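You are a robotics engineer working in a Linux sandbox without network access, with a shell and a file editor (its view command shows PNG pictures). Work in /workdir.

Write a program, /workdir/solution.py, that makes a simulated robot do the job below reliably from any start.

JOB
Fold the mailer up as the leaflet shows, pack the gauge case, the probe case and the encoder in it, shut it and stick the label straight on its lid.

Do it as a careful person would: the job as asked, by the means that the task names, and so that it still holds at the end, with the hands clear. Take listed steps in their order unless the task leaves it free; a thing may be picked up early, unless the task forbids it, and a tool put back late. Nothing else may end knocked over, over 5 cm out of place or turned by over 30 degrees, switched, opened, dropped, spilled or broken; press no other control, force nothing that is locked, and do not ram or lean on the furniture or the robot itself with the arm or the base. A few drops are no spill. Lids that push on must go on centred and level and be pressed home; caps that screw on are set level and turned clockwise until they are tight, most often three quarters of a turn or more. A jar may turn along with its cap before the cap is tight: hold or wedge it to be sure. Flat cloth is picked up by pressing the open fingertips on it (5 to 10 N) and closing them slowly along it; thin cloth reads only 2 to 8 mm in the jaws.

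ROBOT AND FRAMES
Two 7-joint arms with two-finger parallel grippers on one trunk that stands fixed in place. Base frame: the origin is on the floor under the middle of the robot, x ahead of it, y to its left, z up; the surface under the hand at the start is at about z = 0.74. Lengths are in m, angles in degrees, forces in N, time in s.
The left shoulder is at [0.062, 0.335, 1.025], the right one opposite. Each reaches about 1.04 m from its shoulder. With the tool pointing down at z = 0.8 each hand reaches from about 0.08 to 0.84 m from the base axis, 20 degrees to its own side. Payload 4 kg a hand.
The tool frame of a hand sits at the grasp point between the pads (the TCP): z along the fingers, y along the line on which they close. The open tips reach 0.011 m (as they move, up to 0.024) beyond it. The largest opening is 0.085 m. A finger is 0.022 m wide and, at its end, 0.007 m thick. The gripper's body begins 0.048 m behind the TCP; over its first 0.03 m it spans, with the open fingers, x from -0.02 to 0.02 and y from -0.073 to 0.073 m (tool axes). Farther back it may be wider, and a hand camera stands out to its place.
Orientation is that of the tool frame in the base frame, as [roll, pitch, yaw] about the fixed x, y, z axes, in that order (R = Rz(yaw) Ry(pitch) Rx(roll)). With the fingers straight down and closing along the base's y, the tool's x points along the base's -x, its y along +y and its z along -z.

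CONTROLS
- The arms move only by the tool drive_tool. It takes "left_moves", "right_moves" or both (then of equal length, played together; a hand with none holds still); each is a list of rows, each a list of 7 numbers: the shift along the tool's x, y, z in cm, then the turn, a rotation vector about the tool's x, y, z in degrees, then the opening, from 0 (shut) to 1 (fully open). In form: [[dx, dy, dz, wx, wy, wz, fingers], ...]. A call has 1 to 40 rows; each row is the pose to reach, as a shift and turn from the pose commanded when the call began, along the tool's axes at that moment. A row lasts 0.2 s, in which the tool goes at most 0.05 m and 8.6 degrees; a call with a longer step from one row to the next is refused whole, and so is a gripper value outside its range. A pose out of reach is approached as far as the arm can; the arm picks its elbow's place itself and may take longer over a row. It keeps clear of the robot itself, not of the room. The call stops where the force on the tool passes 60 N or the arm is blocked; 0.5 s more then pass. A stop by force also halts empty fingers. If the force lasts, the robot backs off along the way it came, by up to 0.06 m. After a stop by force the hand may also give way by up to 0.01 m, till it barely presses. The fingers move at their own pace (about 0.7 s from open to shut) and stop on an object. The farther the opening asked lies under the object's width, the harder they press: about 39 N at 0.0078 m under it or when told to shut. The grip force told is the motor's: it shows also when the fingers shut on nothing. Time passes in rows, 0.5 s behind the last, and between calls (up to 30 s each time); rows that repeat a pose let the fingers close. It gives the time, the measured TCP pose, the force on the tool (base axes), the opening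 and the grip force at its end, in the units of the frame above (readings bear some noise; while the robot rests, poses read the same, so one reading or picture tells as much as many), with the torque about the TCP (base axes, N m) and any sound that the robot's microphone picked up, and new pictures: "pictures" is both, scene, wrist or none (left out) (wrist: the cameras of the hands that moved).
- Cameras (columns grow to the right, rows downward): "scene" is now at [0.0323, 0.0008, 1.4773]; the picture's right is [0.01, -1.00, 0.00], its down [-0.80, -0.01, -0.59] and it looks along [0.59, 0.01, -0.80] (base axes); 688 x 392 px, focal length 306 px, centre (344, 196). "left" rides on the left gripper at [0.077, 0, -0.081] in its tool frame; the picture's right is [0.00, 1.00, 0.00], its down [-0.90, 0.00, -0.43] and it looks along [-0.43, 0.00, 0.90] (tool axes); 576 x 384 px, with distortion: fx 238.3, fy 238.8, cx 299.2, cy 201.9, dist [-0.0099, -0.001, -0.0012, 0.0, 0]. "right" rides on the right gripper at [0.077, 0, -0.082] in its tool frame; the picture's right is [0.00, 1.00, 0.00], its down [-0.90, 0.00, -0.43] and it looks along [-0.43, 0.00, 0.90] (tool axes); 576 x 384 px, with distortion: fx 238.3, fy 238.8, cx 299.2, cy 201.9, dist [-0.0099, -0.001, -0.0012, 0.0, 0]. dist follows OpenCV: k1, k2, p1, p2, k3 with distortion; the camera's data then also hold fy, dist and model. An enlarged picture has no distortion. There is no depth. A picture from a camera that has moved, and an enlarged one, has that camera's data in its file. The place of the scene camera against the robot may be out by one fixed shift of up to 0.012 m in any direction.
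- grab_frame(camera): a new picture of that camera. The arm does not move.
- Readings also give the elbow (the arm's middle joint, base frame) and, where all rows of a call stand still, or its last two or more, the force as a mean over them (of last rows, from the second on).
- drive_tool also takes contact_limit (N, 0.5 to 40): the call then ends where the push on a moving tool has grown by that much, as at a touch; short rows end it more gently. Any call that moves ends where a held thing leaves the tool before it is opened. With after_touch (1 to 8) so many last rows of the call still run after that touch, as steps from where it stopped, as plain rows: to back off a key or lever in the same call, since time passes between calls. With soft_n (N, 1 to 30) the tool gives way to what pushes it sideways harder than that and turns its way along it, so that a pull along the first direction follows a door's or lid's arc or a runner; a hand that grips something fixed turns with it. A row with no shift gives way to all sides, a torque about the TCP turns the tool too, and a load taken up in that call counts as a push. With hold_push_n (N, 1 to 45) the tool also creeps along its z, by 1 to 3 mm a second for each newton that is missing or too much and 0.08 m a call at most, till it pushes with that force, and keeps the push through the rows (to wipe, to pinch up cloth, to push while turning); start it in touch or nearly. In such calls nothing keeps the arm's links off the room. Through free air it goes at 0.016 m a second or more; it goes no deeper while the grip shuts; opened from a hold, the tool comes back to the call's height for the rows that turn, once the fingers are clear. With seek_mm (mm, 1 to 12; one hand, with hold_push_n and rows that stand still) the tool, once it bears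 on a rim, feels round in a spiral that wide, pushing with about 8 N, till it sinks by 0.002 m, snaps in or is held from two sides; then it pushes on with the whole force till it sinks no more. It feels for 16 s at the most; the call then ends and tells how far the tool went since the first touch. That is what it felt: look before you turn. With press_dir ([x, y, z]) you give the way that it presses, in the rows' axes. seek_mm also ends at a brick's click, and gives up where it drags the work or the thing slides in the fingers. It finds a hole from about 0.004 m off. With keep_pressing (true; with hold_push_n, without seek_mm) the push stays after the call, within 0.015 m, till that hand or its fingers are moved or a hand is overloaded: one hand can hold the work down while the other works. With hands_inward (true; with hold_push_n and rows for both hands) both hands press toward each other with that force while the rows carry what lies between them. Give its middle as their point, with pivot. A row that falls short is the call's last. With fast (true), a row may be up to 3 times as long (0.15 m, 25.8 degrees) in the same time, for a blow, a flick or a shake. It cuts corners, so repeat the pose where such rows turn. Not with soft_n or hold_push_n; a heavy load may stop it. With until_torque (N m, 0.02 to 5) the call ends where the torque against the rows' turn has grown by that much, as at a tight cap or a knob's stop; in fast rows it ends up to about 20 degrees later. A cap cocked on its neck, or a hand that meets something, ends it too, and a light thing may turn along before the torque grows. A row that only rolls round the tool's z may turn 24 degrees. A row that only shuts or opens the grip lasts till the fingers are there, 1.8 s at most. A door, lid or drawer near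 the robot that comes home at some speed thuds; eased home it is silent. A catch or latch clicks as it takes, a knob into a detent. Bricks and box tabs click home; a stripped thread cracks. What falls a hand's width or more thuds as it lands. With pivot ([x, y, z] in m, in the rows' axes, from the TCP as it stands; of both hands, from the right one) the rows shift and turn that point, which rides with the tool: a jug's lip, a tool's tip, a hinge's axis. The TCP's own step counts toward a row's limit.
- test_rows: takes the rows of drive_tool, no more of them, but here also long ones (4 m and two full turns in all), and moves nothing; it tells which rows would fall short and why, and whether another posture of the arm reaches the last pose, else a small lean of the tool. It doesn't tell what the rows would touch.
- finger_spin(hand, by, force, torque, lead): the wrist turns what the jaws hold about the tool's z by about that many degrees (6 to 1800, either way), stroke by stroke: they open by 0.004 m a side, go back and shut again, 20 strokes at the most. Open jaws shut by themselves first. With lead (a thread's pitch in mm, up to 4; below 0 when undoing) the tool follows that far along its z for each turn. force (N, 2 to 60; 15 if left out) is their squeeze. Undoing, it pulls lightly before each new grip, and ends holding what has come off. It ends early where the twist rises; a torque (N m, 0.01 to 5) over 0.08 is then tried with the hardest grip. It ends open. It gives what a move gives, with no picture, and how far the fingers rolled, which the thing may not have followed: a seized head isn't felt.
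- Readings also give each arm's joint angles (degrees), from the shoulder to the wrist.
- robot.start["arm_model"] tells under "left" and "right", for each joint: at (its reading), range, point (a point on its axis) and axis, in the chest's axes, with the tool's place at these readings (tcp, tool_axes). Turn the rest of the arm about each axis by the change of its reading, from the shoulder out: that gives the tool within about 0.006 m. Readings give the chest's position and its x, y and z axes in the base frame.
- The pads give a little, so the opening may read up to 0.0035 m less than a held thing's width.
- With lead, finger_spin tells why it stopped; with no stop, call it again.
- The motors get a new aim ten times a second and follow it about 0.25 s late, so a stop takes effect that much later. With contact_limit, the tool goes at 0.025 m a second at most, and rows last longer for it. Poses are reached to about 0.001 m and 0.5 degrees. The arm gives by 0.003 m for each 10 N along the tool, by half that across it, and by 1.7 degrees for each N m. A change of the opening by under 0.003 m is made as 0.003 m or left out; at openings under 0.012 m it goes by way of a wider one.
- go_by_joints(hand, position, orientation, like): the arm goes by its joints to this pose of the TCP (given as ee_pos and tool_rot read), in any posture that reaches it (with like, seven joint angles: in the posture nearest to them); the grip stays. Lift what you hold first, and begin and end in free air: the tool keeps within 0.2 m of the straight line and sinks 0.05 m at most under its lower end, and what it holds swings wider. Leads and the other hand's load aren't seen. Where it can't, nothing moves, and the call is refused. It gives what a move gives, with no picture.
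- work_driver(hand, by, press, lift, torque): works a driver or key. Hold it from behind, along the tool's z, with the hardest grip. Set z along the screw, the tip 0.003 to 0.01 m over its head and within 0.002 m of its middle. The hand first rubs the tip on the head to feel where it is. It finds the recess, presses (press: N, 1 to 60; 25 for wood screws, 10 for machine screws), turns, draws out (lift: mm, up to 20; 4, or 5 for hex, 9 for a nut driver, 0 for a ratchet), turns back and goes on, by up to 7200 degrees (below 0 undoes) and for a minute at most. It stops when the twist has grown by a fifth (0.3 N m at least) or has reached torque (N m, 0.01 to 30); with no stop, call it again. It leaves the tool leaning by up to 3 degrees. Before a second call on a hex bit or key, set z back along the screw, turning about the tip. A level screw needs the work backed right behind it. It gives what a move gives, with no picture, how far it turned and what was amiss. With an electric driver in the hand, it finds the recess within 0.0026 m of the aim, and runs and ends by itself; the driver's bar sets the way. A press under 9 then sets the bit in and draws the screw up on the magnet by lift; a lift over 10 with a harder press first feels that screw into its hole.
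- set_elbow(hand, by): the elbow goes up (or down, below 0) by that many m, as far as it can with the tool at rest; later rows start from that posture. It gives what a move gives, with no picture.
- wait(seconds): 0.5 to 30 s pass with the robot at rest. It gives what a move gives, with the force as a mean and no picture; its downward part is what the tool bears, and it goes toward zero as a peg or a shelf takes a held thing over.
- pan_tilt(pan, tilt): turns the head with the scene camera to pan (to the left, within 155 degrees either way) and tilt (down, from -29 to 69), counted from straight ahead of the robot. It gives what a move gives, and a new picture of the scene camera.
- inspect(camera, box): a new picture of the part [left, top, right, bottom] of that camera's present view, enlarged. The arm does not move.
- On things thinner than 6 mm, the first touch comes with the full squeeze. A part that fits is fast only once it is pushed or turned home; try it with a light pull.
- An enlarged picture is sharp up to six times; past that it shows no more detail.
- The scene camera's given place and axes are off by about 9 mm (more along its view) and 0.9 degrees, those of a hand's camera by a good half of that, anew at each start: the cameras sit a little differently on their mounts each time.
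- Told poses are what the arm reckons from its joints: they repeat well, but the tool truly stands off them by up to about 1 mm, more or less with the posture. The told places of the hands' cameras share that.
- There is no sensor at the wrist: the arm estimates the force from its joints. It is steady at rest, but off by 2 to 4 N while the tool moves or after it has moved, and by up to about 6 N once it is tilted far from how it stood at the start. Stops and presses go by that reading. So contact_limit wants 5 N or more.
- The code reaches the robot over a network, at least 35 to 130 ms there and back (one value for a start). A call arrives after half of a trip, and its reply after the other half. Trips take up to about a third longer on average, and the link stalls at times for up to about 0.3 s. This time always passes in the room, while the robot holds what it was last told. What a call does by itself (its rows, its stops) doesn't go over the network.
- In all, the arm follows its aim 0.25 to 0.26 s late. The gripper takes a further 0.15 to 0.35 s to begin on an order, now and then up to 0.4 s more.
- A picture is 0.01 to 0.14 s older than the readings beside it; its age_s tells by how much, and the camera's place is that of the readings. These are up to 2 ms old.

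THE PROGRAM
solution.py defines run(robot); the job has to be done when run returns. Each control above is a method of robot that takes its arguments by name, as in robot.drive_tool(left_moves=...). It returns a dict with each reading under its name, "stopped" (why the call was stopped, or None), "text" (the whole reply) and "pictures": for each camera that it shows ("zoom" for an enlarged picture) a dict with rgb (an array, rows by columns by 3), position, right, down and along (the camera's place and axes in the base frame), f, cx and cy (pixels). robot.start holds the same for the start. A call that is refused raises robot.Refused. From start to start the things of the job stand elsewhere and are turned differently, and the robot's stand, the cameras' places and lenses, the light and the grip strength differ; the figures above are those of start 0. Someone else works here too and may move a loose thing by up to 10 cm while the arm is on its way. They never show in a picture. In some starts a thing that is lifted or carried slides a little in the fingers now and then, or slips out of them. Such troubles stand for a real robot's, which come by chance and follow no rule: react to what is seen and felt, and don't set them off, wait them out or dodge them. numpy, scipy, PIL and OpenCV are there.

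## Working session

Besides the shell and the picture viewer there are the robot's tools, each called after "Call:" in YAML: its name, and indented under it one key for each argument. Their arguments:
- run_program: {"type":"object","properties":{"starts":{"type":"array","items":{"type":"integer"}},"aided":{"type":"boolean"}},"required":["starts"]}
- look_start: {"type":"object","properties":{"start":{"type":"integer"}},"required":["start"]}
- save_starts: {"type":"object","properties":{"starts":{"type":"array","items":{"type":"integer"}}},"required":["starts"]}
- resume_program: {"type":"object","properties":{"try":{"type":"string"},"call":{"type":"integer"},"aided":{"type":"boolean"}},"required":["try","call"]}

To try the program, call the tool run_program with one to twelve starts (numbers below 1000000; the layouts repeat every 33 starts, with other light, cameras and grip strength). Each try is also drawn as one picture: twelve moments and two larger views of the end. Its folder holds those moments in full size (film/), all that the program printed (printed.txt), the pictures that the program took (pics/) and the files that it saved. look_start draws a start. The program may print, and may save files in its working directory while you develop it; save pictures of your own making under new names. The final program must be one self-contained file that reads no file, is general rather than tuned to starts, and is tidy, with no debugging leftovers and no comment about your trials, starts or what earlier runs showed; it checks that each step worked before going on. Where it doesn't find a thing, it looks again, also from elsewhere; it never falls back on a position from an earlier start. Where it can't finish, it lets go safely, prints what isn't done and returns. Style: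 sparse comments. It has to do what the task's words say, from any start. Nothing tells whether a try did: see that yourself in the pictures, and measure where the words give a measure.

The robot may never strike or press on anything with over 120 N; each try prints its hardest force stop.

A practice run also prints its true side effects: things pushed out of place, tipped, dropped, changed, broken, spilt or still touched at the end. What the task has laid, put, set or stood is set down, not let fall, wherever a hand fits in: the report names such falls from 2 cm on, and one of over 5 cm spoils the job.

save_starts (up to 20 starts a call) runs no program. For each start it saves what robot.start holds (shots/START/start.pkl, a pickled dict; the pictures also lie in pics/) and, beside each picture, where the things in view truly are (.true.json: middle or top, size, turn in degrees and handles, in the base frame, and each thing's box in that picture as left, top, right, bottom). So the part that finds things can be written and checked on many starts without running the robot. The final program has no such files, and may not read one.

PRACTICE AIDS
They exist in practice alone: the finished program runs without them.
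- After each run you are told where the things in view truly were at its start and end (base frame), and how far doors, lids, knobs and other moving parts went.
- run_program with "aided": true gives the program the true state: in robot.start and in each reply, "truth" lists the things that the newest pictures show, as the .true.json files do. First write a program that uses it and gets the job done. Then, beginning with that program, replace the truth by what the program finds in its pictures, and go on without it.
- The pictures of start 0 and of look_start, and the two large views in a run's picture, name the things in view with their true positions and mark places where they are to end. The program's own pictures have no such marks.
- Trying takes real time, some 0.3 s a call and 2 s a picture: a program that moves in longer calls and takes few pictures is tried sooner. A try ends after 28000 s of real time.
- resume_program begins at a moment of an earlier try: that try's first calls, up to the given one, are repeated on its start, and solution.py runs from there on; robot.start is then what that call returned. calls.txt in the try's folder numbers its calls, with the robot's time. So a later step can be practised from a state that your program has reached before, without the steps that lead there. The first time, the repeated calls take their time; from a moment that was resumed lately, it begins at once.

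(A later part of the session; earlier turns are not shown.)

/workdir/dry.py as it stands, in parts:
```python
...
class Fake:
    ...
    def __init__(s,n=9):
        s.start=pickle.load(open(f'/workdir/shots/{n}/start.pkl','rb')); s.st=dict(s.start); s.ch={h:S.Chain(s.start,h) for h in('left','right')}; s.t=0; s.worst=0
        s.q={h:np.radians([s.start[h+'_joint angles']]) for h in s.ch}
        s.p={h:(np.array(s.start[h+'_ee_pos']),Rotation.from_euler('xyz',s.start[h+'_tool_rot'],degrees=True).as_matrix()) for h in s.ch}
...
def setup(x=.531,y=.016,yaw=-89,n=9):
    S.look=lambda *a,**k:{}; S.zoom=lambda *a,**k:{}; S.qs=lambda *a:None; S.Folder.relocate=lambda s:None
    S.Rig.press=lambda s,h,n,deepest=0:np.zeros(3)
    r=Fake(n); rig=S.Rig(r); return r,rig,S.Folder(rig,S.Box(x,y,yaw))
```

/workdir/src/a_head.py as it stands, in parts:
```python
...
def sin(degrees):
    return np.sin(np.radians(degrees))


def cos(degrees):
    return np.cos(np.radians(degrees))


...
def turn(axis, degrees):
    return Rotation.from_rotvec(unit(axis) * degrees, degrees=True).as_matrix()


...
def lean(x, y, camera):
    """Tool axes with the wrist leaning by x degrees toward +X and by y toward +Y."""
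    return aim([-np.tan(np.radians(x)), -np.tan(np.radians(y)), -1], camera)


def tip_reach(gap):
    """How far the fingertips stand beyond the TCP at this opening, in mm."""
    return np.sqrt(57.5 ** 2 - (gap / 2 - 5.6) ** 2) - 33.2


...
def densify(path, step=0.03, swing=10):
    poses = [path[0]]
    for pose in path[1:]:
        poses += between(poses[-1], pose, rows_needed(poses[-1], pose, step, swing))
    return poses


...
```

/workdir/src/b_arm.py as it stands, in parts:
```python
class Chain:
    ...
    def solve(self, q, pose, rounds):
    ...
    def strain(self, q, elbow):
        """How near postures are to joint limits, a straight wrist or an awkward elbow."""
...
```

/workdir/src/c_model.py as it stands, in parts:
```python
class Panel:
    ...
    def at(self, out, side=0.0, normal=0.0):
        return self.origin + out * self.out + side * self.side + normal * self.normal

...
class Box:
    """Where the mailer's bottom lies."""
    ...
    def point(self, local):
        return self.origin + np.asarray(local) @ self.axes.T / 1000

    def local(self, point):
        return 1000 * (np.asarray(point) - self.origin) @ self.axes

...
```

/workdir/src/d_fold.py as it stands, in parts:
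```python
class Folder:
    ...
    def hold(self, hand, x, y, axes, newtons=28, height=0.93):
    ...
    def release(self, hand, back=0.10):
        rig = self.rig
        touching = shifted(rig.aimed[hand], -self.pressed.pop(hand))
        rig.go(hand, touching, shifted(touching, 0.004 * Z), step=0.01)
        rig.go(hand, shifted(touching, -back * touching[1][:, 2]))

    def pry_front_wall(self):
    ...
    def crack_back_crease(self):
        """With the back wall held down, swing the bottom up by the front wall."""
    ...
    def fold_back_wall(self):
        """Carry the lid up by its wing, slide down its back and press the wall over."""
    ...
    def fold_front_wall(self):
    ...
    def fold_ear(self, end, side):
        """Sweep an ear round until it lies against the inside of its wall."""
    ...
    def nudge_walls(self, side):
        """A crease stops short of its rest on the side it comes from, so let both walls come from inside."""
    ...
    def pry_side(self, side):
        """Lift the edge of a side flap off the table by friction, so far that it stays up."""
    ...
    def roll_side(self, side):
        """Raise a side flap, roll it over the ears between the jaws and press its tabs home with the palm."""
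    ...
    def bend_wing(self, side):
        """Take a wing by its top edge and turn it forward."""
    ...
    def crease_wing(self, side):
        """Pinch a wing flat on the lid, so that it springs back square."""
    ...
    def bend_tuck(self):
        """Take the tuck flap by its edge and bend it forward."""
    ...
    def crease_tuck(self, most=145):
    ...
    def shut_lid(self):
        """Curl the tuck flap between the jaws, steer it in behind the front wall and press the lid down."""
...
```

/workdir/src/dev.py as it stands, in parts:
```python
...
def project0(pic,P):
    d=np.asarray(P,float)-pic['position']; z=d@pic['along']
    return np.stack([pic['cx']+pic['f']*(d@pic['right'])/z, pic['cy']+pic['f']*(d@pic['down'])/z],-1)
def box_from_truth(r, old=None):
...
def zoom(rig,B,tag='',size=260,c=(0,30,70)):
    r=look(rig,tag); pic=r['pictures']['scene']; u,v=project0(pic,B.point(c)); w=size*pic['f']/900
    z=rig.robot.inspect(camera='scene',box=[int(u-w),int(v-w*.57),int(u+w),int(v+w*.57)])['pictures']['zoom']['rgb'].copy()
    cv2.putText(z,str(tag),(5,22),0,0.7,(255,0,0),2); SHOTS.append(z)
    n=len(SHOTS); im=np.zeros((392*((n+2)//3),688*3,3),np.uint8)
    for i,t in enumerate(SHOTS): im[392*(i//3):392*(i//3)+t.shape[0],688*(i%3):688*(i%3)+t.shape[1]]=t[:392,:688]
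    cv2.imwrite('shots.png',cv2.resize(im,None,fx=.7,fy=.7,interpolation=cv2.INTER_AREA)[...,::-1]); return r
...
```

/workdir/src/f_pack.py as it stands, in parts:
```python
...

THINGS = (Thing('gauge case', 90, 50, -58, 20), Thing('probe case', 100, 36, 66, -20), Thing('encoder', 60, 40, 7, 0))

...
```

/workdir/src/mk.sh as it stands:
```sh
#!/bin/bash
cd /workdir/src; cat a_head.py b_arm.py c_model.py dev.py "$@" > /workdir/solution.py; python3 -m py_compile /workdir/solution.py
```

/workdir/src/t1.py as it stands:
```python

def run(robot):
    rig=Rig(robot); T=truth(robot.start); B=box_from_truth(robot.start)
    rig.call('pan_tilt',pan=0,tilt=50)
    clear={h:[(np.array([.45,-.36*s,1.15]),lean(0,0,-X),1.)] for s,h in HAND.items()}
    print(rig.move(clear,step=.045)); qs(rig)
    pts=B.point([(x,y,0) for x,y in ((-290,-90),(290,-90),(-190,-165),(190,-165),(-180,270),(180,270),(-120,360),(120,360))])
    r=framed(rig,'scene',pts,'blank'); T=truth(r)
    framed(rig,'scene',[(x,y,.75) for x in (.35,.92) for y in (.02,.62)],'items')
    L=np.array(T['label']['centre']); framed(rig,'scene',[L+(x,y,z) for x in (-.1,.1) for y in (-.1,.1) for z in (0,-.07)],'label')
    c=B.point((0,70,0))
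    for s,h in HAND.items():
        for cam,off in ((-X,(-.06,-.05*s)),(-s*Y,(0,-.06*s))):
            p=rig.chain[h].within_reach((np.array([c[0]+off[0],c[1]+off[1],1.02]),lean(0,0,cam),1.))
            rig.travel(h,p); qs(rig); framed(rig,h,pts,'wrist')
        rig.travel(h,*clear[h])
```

View /workdir/pics/layouts.png

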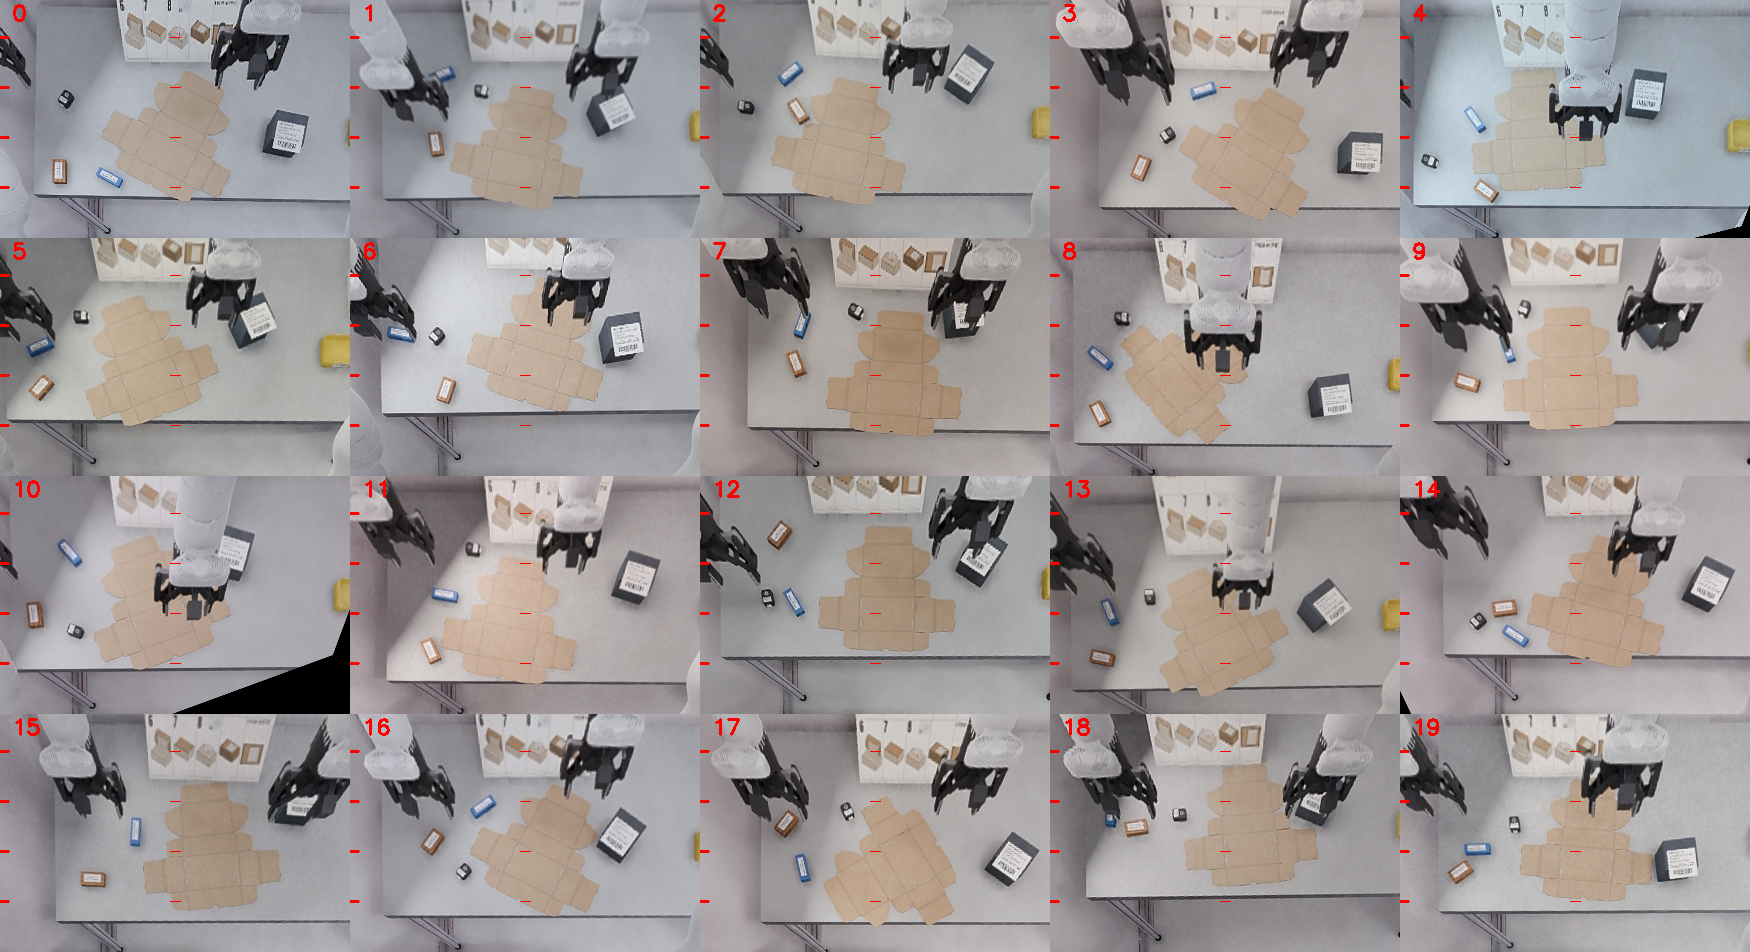

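```bash
cd /workdir; cat >> src/d_fold.py <<'E'

    def fold_tray(self):
        self.pry_front_wall()
        self.crack_back_crease()
        self.fold_back_wall()
        self.fold_front_wall()
        self.fold_ear(-1, -1)
        self.fold_ear(1, -1)
        self.release('right', 0.15)
        self.hold('left', -35, -2, lean(-15, -4, -X), height=0.9)
        self.fold_ear(-1, 1)
        self.fold_ear(1, 1)
        self.nudge_walls(1)
        self.pry_side(1)
        self.roll_side(1)
        self.release('left', 0.15)
        self.hold('right', 35, -2, lean(15, -4, X), height=0.9)
        self.pry_side(-1)
        self.roll_side(-1)

    def fold_lid(self):
        self.bend_wing(-1)
        self.crease_wing(-1)
        self.release('right', 0.15)
        self.hold('left', -25, 0, lean(-5, -20, -Y), height=0.96)
        self.bend_wing(1)
        self.crease_wing(1)
        self.bend_tuck()
        self.crease_tuck()
        self.release('left', 0.15)
E
src/mk.sh d_fold.py e_label.py f_pack.py t1.py; cat > /tmp/dr.py <<'E'
import sys,io,contextlib; sys.path.insert(0,'/workdir')
from dry import *
import time
for x in (.41,.45,.49,.53,.57,.61):
  for y in (float(sys.argv[1]),):
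    r,rig,f=setup(x,y,-90); b=io.StringIO(); t=time.time()
    with contextlib.redirect_stdout(b):
        try: f.fold_tray(); f.fold_lid(); f.shut_lid(); e=''
        except S.Failed as ex: e=str(ex)
    L=b.getvalue().splitlines()
    cost=[l.split()[1]+('J' if 'joints' in l else '')+l.split()[-1] for l in L if 'direct' in l or 'by joints' in l]
    print(x,y,e,sum('!' in l for l in L),round(time.time()-t),' '.join(cost))
E
python3 /tmp/dr.py -0.03 & python3 /tmp/dr.py 0.06; wait
```

```text
0.41 0.06  2 8 r0.1 l0.0 rJ1.2 rJ0.2 lJ0.3 r0.1 lJ1.4 lJ1.9 l0.3 l0.1 r0.4 r1.7 r0.1 r0.0 rJ0.0 rJ1.9 rJ0.2 l0.0 lJ1.9 lJ1.1 lJ0.0 l0.2 rJ0.2 rJ0.0 r2.5 rJ0.0 rJ1.0
0.45 0.06  0 7 r0.0 l0.0 rJ0.4 rJ0.2 lJ0.4 r0.0 lJ0.8 lJ0.8 l0.1 l0.1 r0.1 r0.7 r0.0 r0.1 rJ0.0 rJ1.6 r0.0 l0.0 lJ1.8 lJ1.1 lJ0.0 lJ0.1 r0.2 rJ0.0 r1.4 rJ0.0 rJ0.4
0.49 0.06  0 8 r0.0 l0.0 rJ0.2 rJ0.2 lJ0.4 r0.0 lJ0.5 lJ0.2 l0.2 l0.0 r0.1 r0.4 r0.0 r0.1 rJ0.0 rJ1.3 r0.0 l0.0 lJ1.9 lJ1.2 lJ0.0 lJ0.2 r0.2 rJ0.0 rJ0.9 rJ0.2 rJ0.3
0.53 0.06 the left arm cannot reach its work 13 1 r0.0 l0.0 r14.5 rJ0.2
0.57 0.06 the left arm cannot reach its work 0 0 r0.0
0.61 0.06 the left arm cannot reach its work 0 0 r0.0
0.41 -0.03  8 9 r0.0 lJ0.0 rJ0.4 rJ1.0 lJ0.4 rJ0.1 lJ1.6 lJ1.1 lJ1.0 l0.2 r1.3 r0.3 rJ0.4 r0.0 rJ0.0 rJ0.7 rJ0.2 lJ0.0 lJ3.2 lJ2.2 lJ0.0 lJ0.2 rJ0.3 rJ0.0 rJ5.0 rJ0.0 rJ0.2
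0.45 -0.03  5 9 r0.0 lJ0.0 rJ0.2 r0.4 lJ0.4 rJ0.1 lJ0.9 l0.3 lJ0.9 lJ0.1 r0.5 r0.2 rJ0.1 rJ0.0 r0.0 rJ0.8 rJ0.1 l0.0 lJ3.1 lJ2.2 lJ0.0 lJ0.1 rJ0.2 rJ0.0 rJ3.0 rJ0.0 rJ0.2
0.49 -0.03  4 8 r0.0 lJ0.0 rJ0.1 rJ0.2 lJ0.5 r0.0 lJ0.5 l0.1 lJ0.9 lJ0.0 r0.1 rJ0.1 rJ0.1 rJ0.1 r0.0 rJ0.8 rJ0.0 l0.0 lJ3.0 lJ2.2 lJ0.0 lJ0.1 rJ0.2 rJ0.0 rJ1.5 rJ0.0 rJ0.2
0.53 -0.03  4 7 r0.0 lJ0.0 rJ0.0 rJ0.2 lJ0.5 r0.0 lJ0.3 l0.0 lJ0.8 lJ0.0 r0.0 rJ0.1 r0.0 r0.1 rJ0.0 rJ0.8 rJ0.0 l0.0 lJ2.5 lJ2.2 lJ0.0 lJ0.1 rJ0.2 rJ0.0 rJ0.8 rJ0.0 rJ0.2
0.57 -0.03 the left arm cannot reach its work 0 0 r0.0
0.61 -0.03 the left arm cannot reach its work 0 0 r0.0
```

```bash
cd /workdir; cat >> dry.py <<'E'
def cloud(gap):
    """gripper corner points in tool frame, mm"""
    g=gap/2; t=S.tip_reach(gap); P=[]
    def ring(x0,x1,y,d): P.extend((x,s*yy,24-d) for x in np.linspace(x0,x1,5) for s in(-1,1) for yy in (y,y/2))
    ring(-11,11,g+6.5,24-t); ring(-11,11,g+12,31-t); ring(-11,11,g+12,55-t); ring(-18,18,g+33,75-t); ring(-20,20,62+gap/12,90); ring(-20,20,50,110)
    for d in(110,125,141): ring(65,97,13,d); ring(-55,0,25,d)
    for d in(165,193): ring(-45,77,48,d)
    for d in range(130,340,30): P.extend((46*np.cos(a),46*np.sin(a),24-d) for a in np.arange(0,6.3,.5))
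    return np.array(P)
LOG=[]
_d=Fake.drive_tool
def logged(s,**k):
    for h in s.ch:
        p0,R0=s.p[h]
        for r in k.get(h+'_moves') or []: LOG.append((h,p0+R0@np.array(r[:3])/100,R0@Rotation.from_rotvec(r[3:6],degrees=True).as_matrix(),r[6]*85))
    return _d(s,**k)
Fake.drive_tool=logged
E
python3 - <<'E'
import io,contextlib,json,cv2
from dry import *
r,rig,f=setup(.48,.04,-90)
with contextlib.redirect_stdout(io.StringIO()): f.fold_tray(); f.fold_lid(); f.shut_lid()
B=f.box; H=np.full((200,300),255.)
for h,p,R,g in LOG:
    L=B.local(p+cloud(g)@R.T/1000); i=((500-L[:,1])/5).astype(int).clip(0,199); j=((L[:,0]+750)/5).astype(int).clip(0,299); np.minimum.at(H,(i,j),L[:,2].clip(0))
H=cv2.erode(H,np.ones((3,3)))
im=np.full(H.shape+(3,),255,np.uint8); im[H<140]=(200,255,200); im[H<85]=(120,200,255); im[H<27]=(80,80,255)
im=cv2.resize(im,None,fx=4,fy=4,interpolation=cv2.INTER_NEAREST)
px=lambda X,Y:(int((X+750)/5*4),int((500-Y)/5*4))
for X in range(-700,701,100): cv2.line(im,px(X,500),px(X,-500),(190,190,190)); cv2.putText(im,str(X),px(X,-480),0,.5,0)
for Y in range(-400,501,100): cv2.line(im,px(-750,Y),px(750,Y),(190,190,190)); cv2.putText(im,str(Y),px(-745,Y),0,.5,0)
for n in range(20):
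    s=pickle.load(open(f'shots/{n}/start.pkl','rb')); pic=s['pictures']['scene']
    T={t['name']:t for t in json.load(open(f'shots/{n}/pics/000_scene.true.json'))['things']}
    xs=np.arange(1.1,0.2,-.002); ys=np.arange(.35,-.3,-.004)
    P=np.stack(np.broadcast_arrays(xs[:,None],ys[None],.74),-1); uv=S.project0(pic,P).astype('f4')
    g=np.median(cv2.remap(pic['rgb'],uv[...,0],uv[...,1],cv2.INTER_LINEAR).mean(2),1); k=np.argmin(np.where(xs[:-3]<.55,g[3:]-g[:-3],0)); edge=xs[k+1]
    xc=min(edge+.115,.52); B=S.Box(xc,.04,-90); L=T.get('label')
    if L:
        F=S.Box(*L['centre'][:2],L['yaw']); c=B.local(F.point(np.array([(-60,-50,0),(60,-50,0),(60,91,0),(-60,91,0)])))
        cv2.polylines(im,[np.array([px(*q[:2]) for q in c])],True,(90,0,0),1); cv2.putText(im,str(n),px(*c[:,:2].mean(0)),0,.4,(90,0,0))
    for k,col in (('gauge case',(0,90,160)),('probe case',(255,0,0)),('encoder',(0,0,0))):
        if k in T: q=B.local(T[k]['centre']); cv2.putText(im,str(n),px(*q[:2]),0,.45,col,1)
    print(n,'edge %.3f'%edge,'mailer',T['mailer']['centre'][:2],T['mailer']['yaw'],'label',L and L['centre'][:2])
cv2.imwrite('pics/keep.png',im)
E
```

```text
0 edge 0.366 mailer [0.544, 0.034] -117.0 label [0.566, -0.411]
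1 edge 0.362 mailer [0.485, 0.015] -103.0 label [0.653, -0.362]
2 edge 0.380 mailer [0.49, 0.131] -103.0 label [0.774, -0.35]
3 edge 0.324 mailer [0.467, -0.065] -121.0 label [0.473, -0.495]
4 edge 0.330 mailer [0.53, 0.155] -86.0 label [0.693, -0.249]
5 edge 0.424 mailer [0.579, 0.082] -69.0 label [0.75, -0.313]
6 edge 0.456 mailer [0.596, -0.049] -107.0 label [0.63, -0.369]
7 edge 0.386 mailer [0.496, -0.074] -94.0 label [0.754, -0.329]
8 edge 0.330 mailer [0.558, 0.203] -139.0 label [0.455, -0.395]
9 edge 0.410 mailer [0.535, 0.012] -88.0 label [0.756, -0.344]
10 edge 0.384 mailer [0.546, 0.031] -70.0 label [0.742, -0.219]
11 edge 0.332 mailer [0.473, 0.073] -100.0 label [0.662, -0.393]
12 edge 0.432 mailer [0.588, -0.044] -92.0 label [0.734, -0.368]
13 edge 0.306 mailer [0.475, -0.005] -64.0 label [0.586, -0.401]
14 edge 0.436 mailer [0.543, -0.089] -104.0 label [0.632, -0.484]
15 edge 0.326 mailer [0.515, -0.148] -85.0 label [0.714, -0.453]
16 edge 0.346 mailer [0.508, -0.052] -117.0 label [0.579, -0.357]
17 edge 0.320 mailer [0.566, -0.121] 30.0 label [0.511, -0.48]
18 edge 0.426 mailer [0.609, -0.11] -86.0 label [0.735, -0.347]
19 edge 0.366 mailer [0.561, -0.041] -95.0 label [0.51, -0.383]
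```

View /workdir/pics/keep.png

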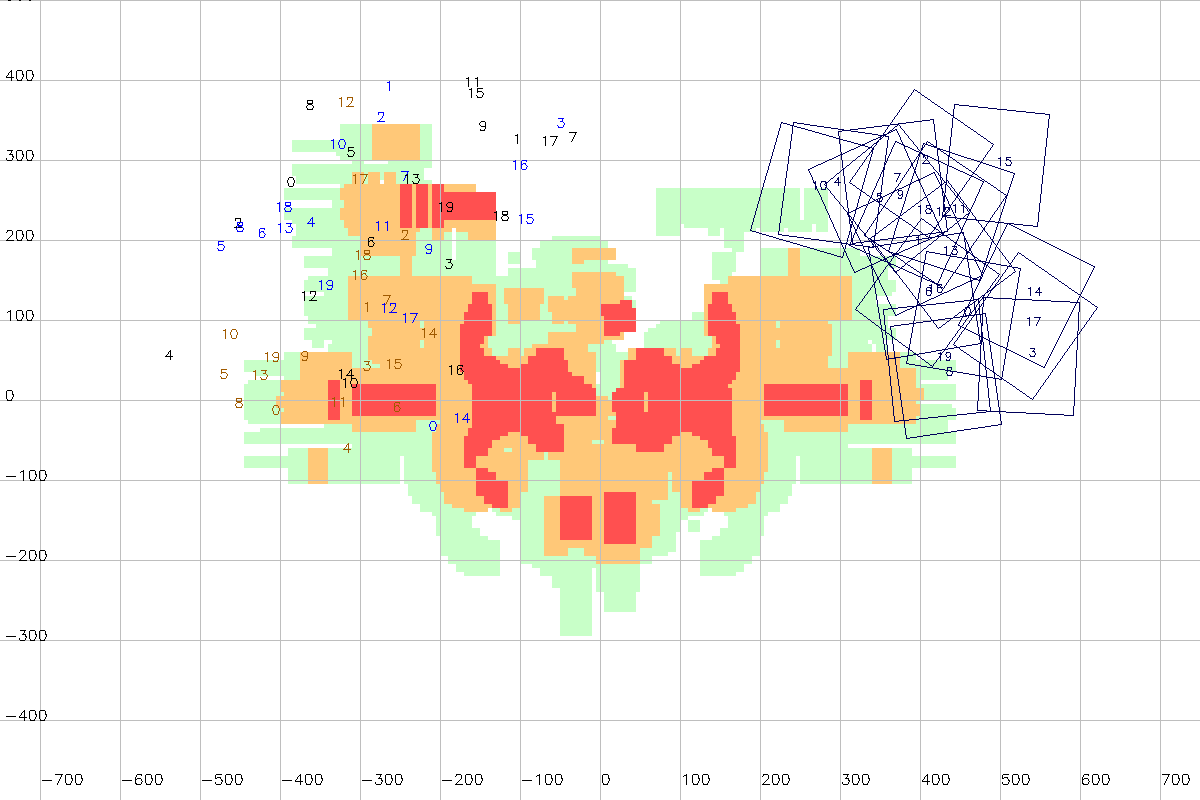

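```bash
cd /workdir
python3 - <<'E'
import pickle,numpy as np,cv2
from dry import S
for n in (4,8):
  for k in range(6):
    try: d=pickle.load(open(f'runs/054_start{n}/d{k:03d}.pkl','rb'))
    except Exception as e: continue
    z=d['zoom']; print(n,k,d['tag'],d['cam'],z['rgb'].shape,round(z['f']),round(z['cx']),round(z['cy']),np.round(z['position'],3),list(z.keys()) if k==3 else '')
d=pickle.load(open('runs/054_start8/d000.pkl','rb')); print([ (k,np.round(t['pivot'],4).tolist()) for k,t in d['truth'].items() if 'pivot' in t][:5])
ims=[]
for k in (3,4):
    d=pickle.load(open(f'runs/054_start8/d{k:03d}.pkl','rb')); ims.append(cv2.resize(d['zoom']['rgb'],None,fx=1.6,fy=1.6,interpolation=cv2.INTER_CUBIC))
cv2.imwrite('pics/w.png',np.hstack(ims)[...,::-1])
E
```

```text
4 0 blank scene (392, 688, 3) 840 502 136 [ 0.037 -0.     1.483] 
4 1 items scene (392, 688, 3) 805 680 147 [ 0.037 -0.     1.483] 
4 2 label scene (392, 688, 3) 1931 -175 294 [ 0.037 -0.     1.483] 
4 3 wrist left (384, 576, 3) 287 340 247 [0.464 0.209 1.099] ['position', 'right', 'down', 'along', 'f', 'cx', 'cy', 'age_s', 'rgb']
4 4 wrist left (384, 576, 3) 289 279 248 [0.6   0.297 1.1  ] 
4 5 wrist right (384, 576, 3) 288 225 239 [0.44  0.087 1.101] 
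8 0 blank scene (392, 688, 3) 709 466 110 [ 0.037 -0.     1.483] 
8 1 items scene (392, 688, 3) 808 682 147 [ 0.037 -0.     1.483] 
8 2 label scene (392, 688, 3) 1492 -415 -55 [ 0.037 -0.     1.483] 
8 3 wrist left (384, 576, 3) 294 315 252 [0.468 0.2   1.099] ['position', 'right', 'down', 'along', 'f', 'cx', 'cy', 'age_s', 'rgb']
8 4 wrist left (384, 576, 3) 289 309 248 [0.606 0.287 1.1  ] 
8 5 wrist right (384, 576, 3) 287 224 247 [0.446 0.082 1.1  ] 
[('mailer front wall', [0.515, 0.253, 0.741]), ('mailer left front ear', [0.568, 0.351, 0.741]), ('mailer right front ear', [0.41, 0.212, 0.741])]
```

View /workdir/pics/w.png

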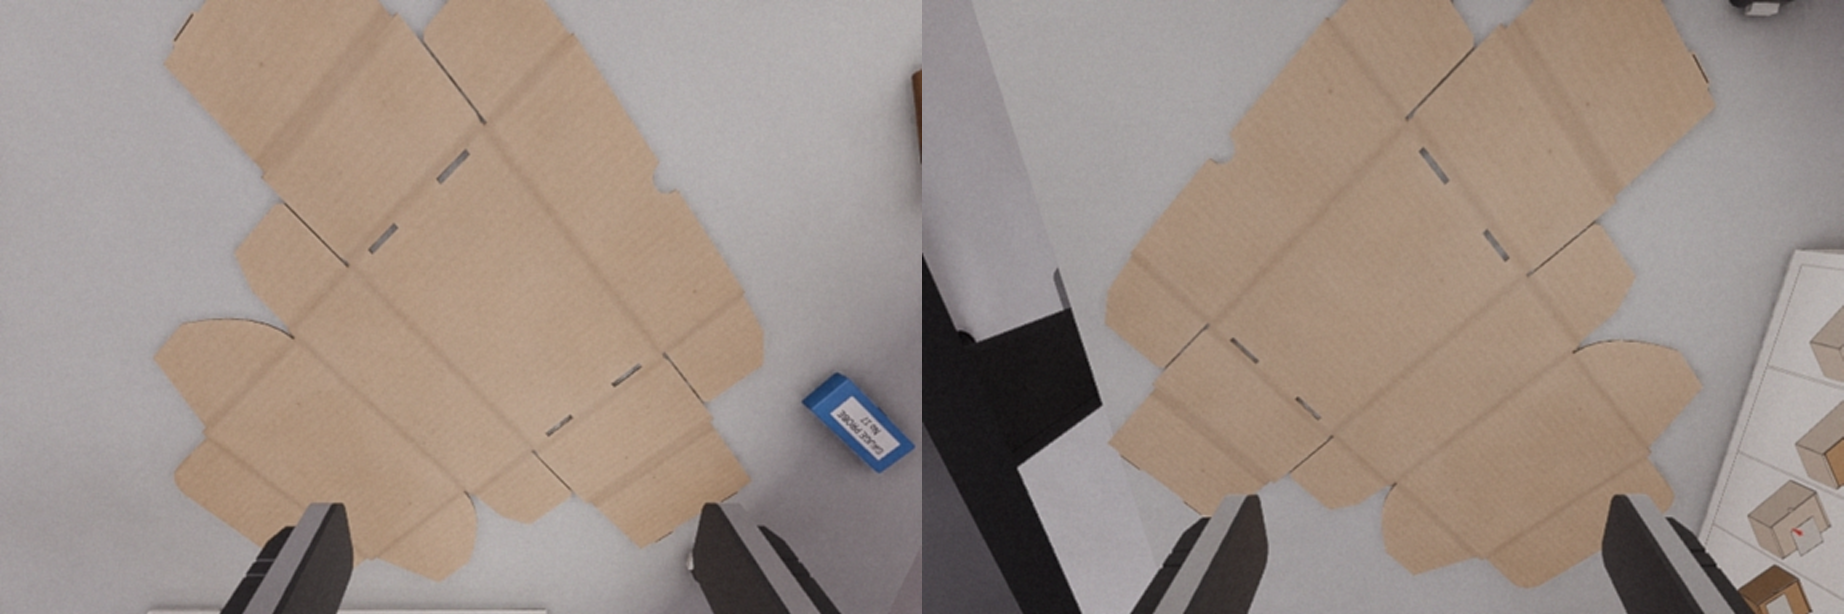

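```bash
cd /workdir; cat > /tmp/tpl.py <<'E'
import pickle,numpy as np,cv2,sys
sys.path.insert(0,'/workdir')
from dry import S
from scipy.optimize import least_squares
from scipy.spatial.transform import Rotation
half=[(12,-141.4),(104.9,-141.4),(142,-136),(165,-122),(165,-68),(183,-65),(190,-63),(262,-63),(262,63),(190,63),(183,65),(165,68),(165,122),(142,136),(104.9,141.4),(97,143),(120,152),(140,170),(155,198),(160,220),(160,250),(97,268),(97,320),(80,339),(0,339)]
poly=np.array(half+[(-x,y) for x,y in half[::-1]],float)
def samples(poly,step=6):
    P=[];N=[]
    for a,b in zip(poly,np.roll(poly,-1,0)):
        L=np.linalg.norm(b-a)
        if L<14: continue
        t=(b-a)/L
        for s in np.arange(5,L-4,step): P.append(a+t*s); N.append((t[1],-t[0]))
    return np.c_[P,np.full(len(P),3.)],np.c_[N,np.zeros(len(N))]
def proj(pic,P,c):
    R=np.column_stack([pic['right'],pic['down'],pic['along']]); q=((P-pic['position'])@R-c[:3]/1000)@Rotation.from_rotvec(c[3:],degrees=True).as_matrix()
    return q[...,:2]/q[...,2:]*pic['f']+(pic['cx'],pic['cy'])
acc=[]
for n,k in ((4,3),(4,4),(4,5),(8,3),(8,4),(8,5),(4,0),(8,0)):
    d=pickle.load(open(f'/workdir/runs/054_start{n}/d{k:03d}.pkl','rb')); pic=d['zoom']; B=S.box_from_truth({'truth':list(pickle.load(open(f'/workdir/runs/054_start{n}/d000.pkl','rb'))['truth'].values())})
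    rgb=pic['rgb'].astype('f4'); ratio=rgb[...,0]/(rgb[...,2]+1); kk=np.percentile(ratio[rgb.mean(2)>80],20); C=rgb[...,0]-kk*rgb[...,2]
    P,N=samples(poly); c=np.zeros(6)
    for rng in (25,14,8,4,3):
        uv=proj(pic,B.point(P),c); n2=proj(pic,B.point(P+N),c)-uv; t2=proj(pic,B.point(P+np.cross(N,(0,0,1))),c)-uv; t2/=np.linalg.norm(t2,axis=1)[:,None]; nn=np.c_[t2[:,1],-t2[:,0]]; nn*=np.sign((nn*n2).sum(1))[:,None]
        s=np.arange(-rng-2,rng+2.1,.25); g=(uv[:,None]+nn[:,None]*s[None,:,None]).astype('f4')
        pr=cv2.remap(cv2.GaussianBlur(C,(0,0),.8),g[...,0],g[...,1],cv2.INTER_LINEAR,borderValue=np.nan); dr=pr[:,:-12]-pr[:,12:]; ok=np.isfinite(dr).all(1); dr=np.nan_to_num(dr); j=dr.argmax(1); ok&=dr.max(1)>15
        e=uv+nn*s[j+6][:,None]
        f=least_squares(lambda c:((proj(pic,B.point(P),c)-e)*nn).sum(1)[ok],c,loss='cauchy',f_scale=rng/6); c=f.x
    print(n,k,np.round(c,2),ok.sum(),np.median(np.abs(f.fun)).round(2))
    xs=np.arange(-280,280,1/3)+1/6; ys=np.arange(355,-155,-1/3)-1/6
    G=np.stack(np.broadcast_arrays(xs[None],ys[:,None],3.),-1); uv=proj(pic,B.point(G),c).astype('f4')
    im=cv2.remap(np.dstack([rgb,C]),uv[...,0],uv[...,1],cv2.INTER_CUBIC,borderValue=(np.nan,)*4)
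    acc+= [im,im[:,::-1]]
M=np.nanmedian(acc,0); np.save('/tmp/M.npy',M)
h=M[:,840:]; out=np.nan_to_num(h[...,:3]).clip(0,255).astype('u1').copy()
m=(np.nan_to_num(cv2.GaussianBlur(M[...,3],(0,0),1.5))>np.nanmedian(M[900:1100,700:1000,3])*.5).astype('u1')
cs,_=cv2.findContours(m,cv2.RETR_CCOMP,cv2.CHAIN_APPROX_NONE)
for c in sorted(cs,key=len)[::-1][:5]:
    a=cv2.approxPolyDP(c,1.6,True)[:,0]; q=np.c_[xs[a[:,0]],ys[a[:,1]]]; print([tuple(np.round(p,1).tolist()) for p in q if p[0]>=-1])
cv2.imwrite('/workdir/pics/tpl.png',np.rot90(out)[...,::-1])
E
python3 /tmp/tpl.py 2>/dev/null
```

```text
bash:  5249 Killed                     python3 /tmp/tpl.py 2> /dev/null
```

View /workdir/pics/tpl.png

```text
The path /workdir/pics/tpl.png does not exist. Please provide a valid path.
```

```bash
cd /workdir; python3 - <<'E'
s=open('/tmp/tpl.py').read()
s=s.replace("acc=[]","acc=0;cnt=0").replace("acc+= [im,im[:,::-1]]","w=np.isfinite(im[...,:1])&(im[...,:3].mean(2,keepdims=True)>45)\n    if d['cam']!='scene':\n        w&=uv[...,1:]<300; im=np.nan_to_num(im)*w; acc=acc+im+im[:,::-1]; cnt=cnt+w.astype('f4')+w[:,::-1]").replace("M=np.nanmedian(acc,0)","M=acc/np.maximum(cnt,1)")
open('/tmp/tpl.py','w').write(s)
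E
free -m; python3 /tmp/tpl.py 2>&1 | tail -20
```

```text
               total        used        free      shared  buff/cache   available
Mem:            3984         222        3862          13          46        3762
Swap:              0           0           0
4 3 [-3.68 -2.17 -2.57 -0.57  0.48  0.11] 271 0.71
4 4 [ 4.54  4.76 -0.86  0.12 -0.29 -0.2 ] 232 0.54
4 5 [  3.34   0.62 -14.24   0.02  -0.84   0.13] 270 0.63
8 3 [ 1.99  1.95  1.02  0.24 -0.63  0.09] 228 0.86
8 4 [-12.27   0.53   1.2    0.29   0.57   1.1 ] 226 0.67
8 5 [  8.03   5.86 -10.18  -0.55  -0.73  -0.27] 241 0.69
4 0 [-7.38 12.6   4.68  0.67 -0.25 -0.04] 281 0.76
8 0 [-17.33 -18.44  -1.62  -1.33   0.75  -0.19] 284 0.75
[(2.5, -130.8), (5.5, -132.2), (8.8, -135.2), (10.5, -139.5), (13.5, -141.2), (102.5, -141.2), (108.2, -138.8), (141.8, -136.5), (163.8, -124.8), (165.8, -122.8), (165.8, -75.2), (164.8, -72.8), (162.2, -70.2), (162.2, -68.8), (180.8, -67.8), (183.8, -64.5), (185.8, -63.8), (256.8, -61.5), (259.8, -60.8), (260.8, -59.8), (261.2, -50.2), (263.5, -46.2), (263.5, -24.8), (261.5, -22.2), (261.8, 20.8), (264.2, 25.2), (264.2, 45.5), (261.8, 49.5), (261.5, 59.2), (260.8, 60.5), (259.2, 61.2), (186.8, 63.5), (183.5, 64.5), (180.2, 67.8), (167.2, 67.5), (164.8, 68.2), (163.2, 69.8), (165.5, 74.5), (165.5, 120.2), (164.5, 123.5), (161.5, 125.8), (139.8, 136.8), (108.8, 138.8), (104.5, 140.5), (102.5, 142.5), (104.2, 144.5), (118.2, 150.2), (128.2, 157.2), (145.8, 176.5), (158.8, 196.5), (160.2, 202.2), (159.8, 240.8), (157.5, 243.5), (100.8, 262.8), (96.5, 265.8), (94.8, 270.5), (91.2, 273.5), (90.2, 275.5), (90.5, 315.5), (87.8, 326.5), (83.2, 333.2), (77.8, 336.2), (76.5, 337.8), (69.2, 339.2)]
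[]
[(271.8, -127.2), (267.8, -121.2), (260.5, -114.2), (256.2, -107.8), (248.5, -99.8), (242.5, -91.8), (233.2, -90.2), (229.5, -92.5), (200.5, -117.2), (193.5, -124.5), (178.5, -137.2), (171.5, -143.8), (169.8, -149.2), (171.5, -151.8), (178.8, -152.5), (181.2, -154.8), (184.8, -154.8), (189.5, -151.5), (194.2, -144.8), (232.8, -111.8), (238.5, -108.2), (241.2, -108.2), (242.2, -109.2), (243.2, -105.8), (244.8, -106.5), (249.5, -112.8), (254.2, -117.5), (260.8, -126.8), (252.8, -135.2), (253.5, -136.5), (260.8, -137.5), (264.2, -136.2), (271.8, -129.2)]
[]
[(100.2, -23.2), (101.5, -24.2), (102.2, -26.5), (101.8, -46.2), (100.8, -47.5), (99.2, -46.5), (98.8, -25.5)]
```

View /workdir/pics/tpl.png

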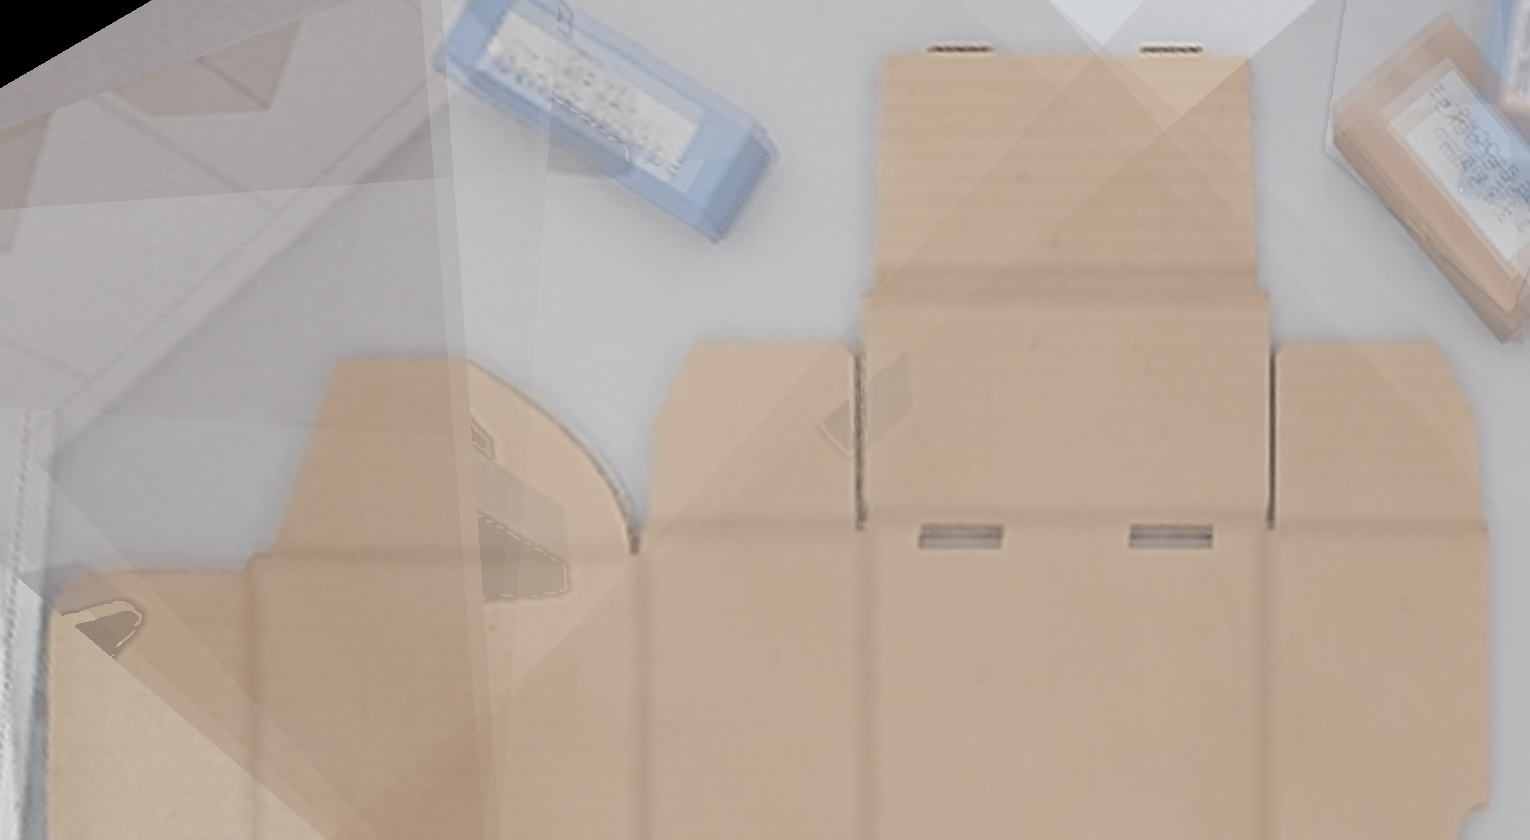

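```bash
cd /workdir; python3 - <<'E'
from dry import *
for n in range(20):
    r=Fake(n); s=r.start; o=[]
    for h in('left','right'):
        c=r.ch[h]; sd=c.side; q=r.q[h]
        goal=(np.array([.40,.36*sd,1.10]),S.lean(0,0,S.turn(S.Z,45*sd)@-S.X),1.)
        ey=0
        for p in S.densify([(*r.p[h],1.),goal]): q,m,e=c.solve(q,p,3); ey=max(ey,e[0,1]*sd)
        o.append(f"{np.round(s[h+'_ee_pos'],2).tolist()} {np.round(s[h+'_joint angles']).astype(int).tolist()} e{s[h+'_elbow'][1]:.2f}->{ey:.2f} st{c.strain(q,e)[0]:.1f}".replace(', ',','))
    print(n,*o)
E
grep -n "" runs/054_start17/printed.txt | head -20
```

```text
0 [0.54,0.42,1.01] [26,37,66,82,-33,83,-140] e0.23->0.23 st6.1 [0.52,-0.15,1.03] [1,31,-36,73,18,81,145] e-0.33->0.36 st0.0
1 [0.48,0.25,0.99] [-27,31,-60,92,28,74,143] e0.43->0.44 st0.0 [0.51,-0.19,1.02] [-10,31,-46,80,22,78,143] e-0.37->0.39 st0.0
2 [0.53,0.41,1.01] [26,33,60,83,-29,81,-145] e0.24->0.24 st10.1 [0.53,-0.1,1.0] [8,36,-33,71,19,79,140] e-0.30->0.36 st0.0
3 [0.43,0.17,1.08] [3,14,-26,87,6,81,151] e0.33->0.34 st0.0 [0.52,-0.17,1.03] [-7,32,-46,77,22,81,142] e-0.36->0.39 st0.0
4 [0.48,0.5,1.01] [8,25,44,88,-18,74,-141] e0.31->0.31 st18.1 [0.38,-0.0,1.05] [44,21,-3,81,1,79,133] e-0.23->0.33 st0.0
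5 [0.51,0.36,1.0] [23,25,40,89,-16,72,-160] e0.27->0.31 st18.2 [0.53,-0.1,1.02] [9,34,-30,69,16,81,142] e-0.30->0.35 st0.0
6 [0.5,0.33,0.98] [42,31,66,94,-29,74,-150] e0.19->0.20 st7.9 [0.53,-0.12,0.98] [4,35,-34,76,19,75,141] e-0.32->0.36 st0.0
7 [0.5,0.21,1.05] [-15,28,-49,79,21,82,146] e0.39->0.39 st0.0 [0.51,-0.19,1.02] [-14,32,-52,81,25,79,142] e-0.39->0.40 st0.0
8 [0.49,0.51,1.03] [4,26,43,81,-18,80,-140] e0.32->0.32 st18.2 [0.38,0.01,1.07] [48,22,1,75,0,84,133] e-0.22->0.33 st0.1
9 [0.42,0.2,1.07] [-3,12,-29,90,6,80,153] e0.34->0.35 st0.0 [0.43,-0.16,1.06] [-7,19,-44,87,13,80,143] e-0.35->0.36 st0.0
10 [0.51,0.46,0.98] [20,32,59,89,-28,75,-137] e0.26->0.26 st10.3 [0.38,-0.02,1.03] [42,19,-3,86,1,75,135] e-0.24->0.33 st0.0
11 [0.55,0.3,0.98] [-29,40,-59,81,34,78,149] e0.46->0.46 st0.1 [0.53,-0.1,0.98] [12,35,-26,73,15,75,143] e-0.29->0.35 st0.0
12 [0.47,0.33,1.02] [-42,27,-62,92,24,76,157] e0.46->0.46 st0.0 [0.51,-0.19,1.04] [-11,30,-49,77,23,82,143] e-0.38->0.39 st0.0
13 [0.45,0.31,1.04] [-48,30,-79,92,30,83,146] e0.49->0.49 st0.7 [0.46,-0.05,0.98] [25,29,-17,82,8,70,138] e-0.25->0.34 st0.0
14 [0.49,0.24,1.05] [-15,23,-41,83,15,80,154] e0.38->0.38 st0.0 [0.52,-0.16,0.98] [-6,34,-45,82,24,74,140] e-0.36->0.39 st0.0
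15 [0.51,0.19,0.98] [-11,33,-48,84,25,74,141] e0.38->0.40 st0.0 [0.47,-0.28,1.02] [-40,39,-83,91,39,85,135] e-0.51->0.51 st0.2
16 [0.49,0.23,0.99] [-18,28,-46,90,21,72,148] e0.39->0.40 st0.0 [0.52,-0.17,1.02] [-5,31,-42,77,20,79,144] e-0.35->0.38 st0.0
17 [0.49,0.23,1.0] [-28,39,-73,88,38,81,132] e0.46->0.47 st1.4 [0.5,-0.2,1.01] [-16,32,-53,84,26,77,142] e-0.40->0.41 st0.0
18 [0.49,0.23,1.02] [-9,23,-32,86,12,74,155] e0.36->0.36 st0.0 [0.5,-0.22,1.01] [-20,32,-56,85,27,77,142] e-0.41->0.42 st0.0
19 [0.54,0.35,0.99] [-39,43,-68,82,39,81,150] e0.51->0.51 st0.4 [0.45,-0.08,1.07] [20,22,-19,75,7,84,142] e-0.28->0.34 st0.0
1:   > l stopped in row 4 (left hand): the arm was blocked (upper arm on something outside); the commanded pose is now the measured one [21.0, -64.0, -71.0]
2:   > r stopped in row 4 (left hand): the arm was blocked (upper arm on something outside); the commanded pose is now the measured one [26.0, 75.0, -67.0]
3:stopped in row 4 (left hand): the arm was blocked (upper arm on something outside); the commanded pose is now the measured one
4:   q l[-42, 33, -81, 83, 32, 90, 144] ey0.49 r[-32, 23, -57, 82, 19, 85, 156] ey-0.42
5:   q l[11, 45, -63, 66, 39, 90, 114] ey0.28 r[-32, 23, -57, 82, 19, 85, 156] ey-0.42
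6:   > l travel missed [-14.0, -1.0, -0.0]
7:Traceback (most recent call last):
8:  File "<frozen runpy>", line 203, in _run_module_as_main
9:  File "<frozen runpy>", line 88, in _run_code
12:  File "solution.py", line 722, in run
13:    rig.travel(h,p); qs(rig); framed(rig,h,pts,'wrist')
14:    ~~~~~~~~~~^^^^^
15:  File "solution.py", line 281, in travel
16:    raise Failed(f'the {hand} arm did not get through ({stopped})')
17:<run_path>.Failed: the left arm did not get through (None)
```

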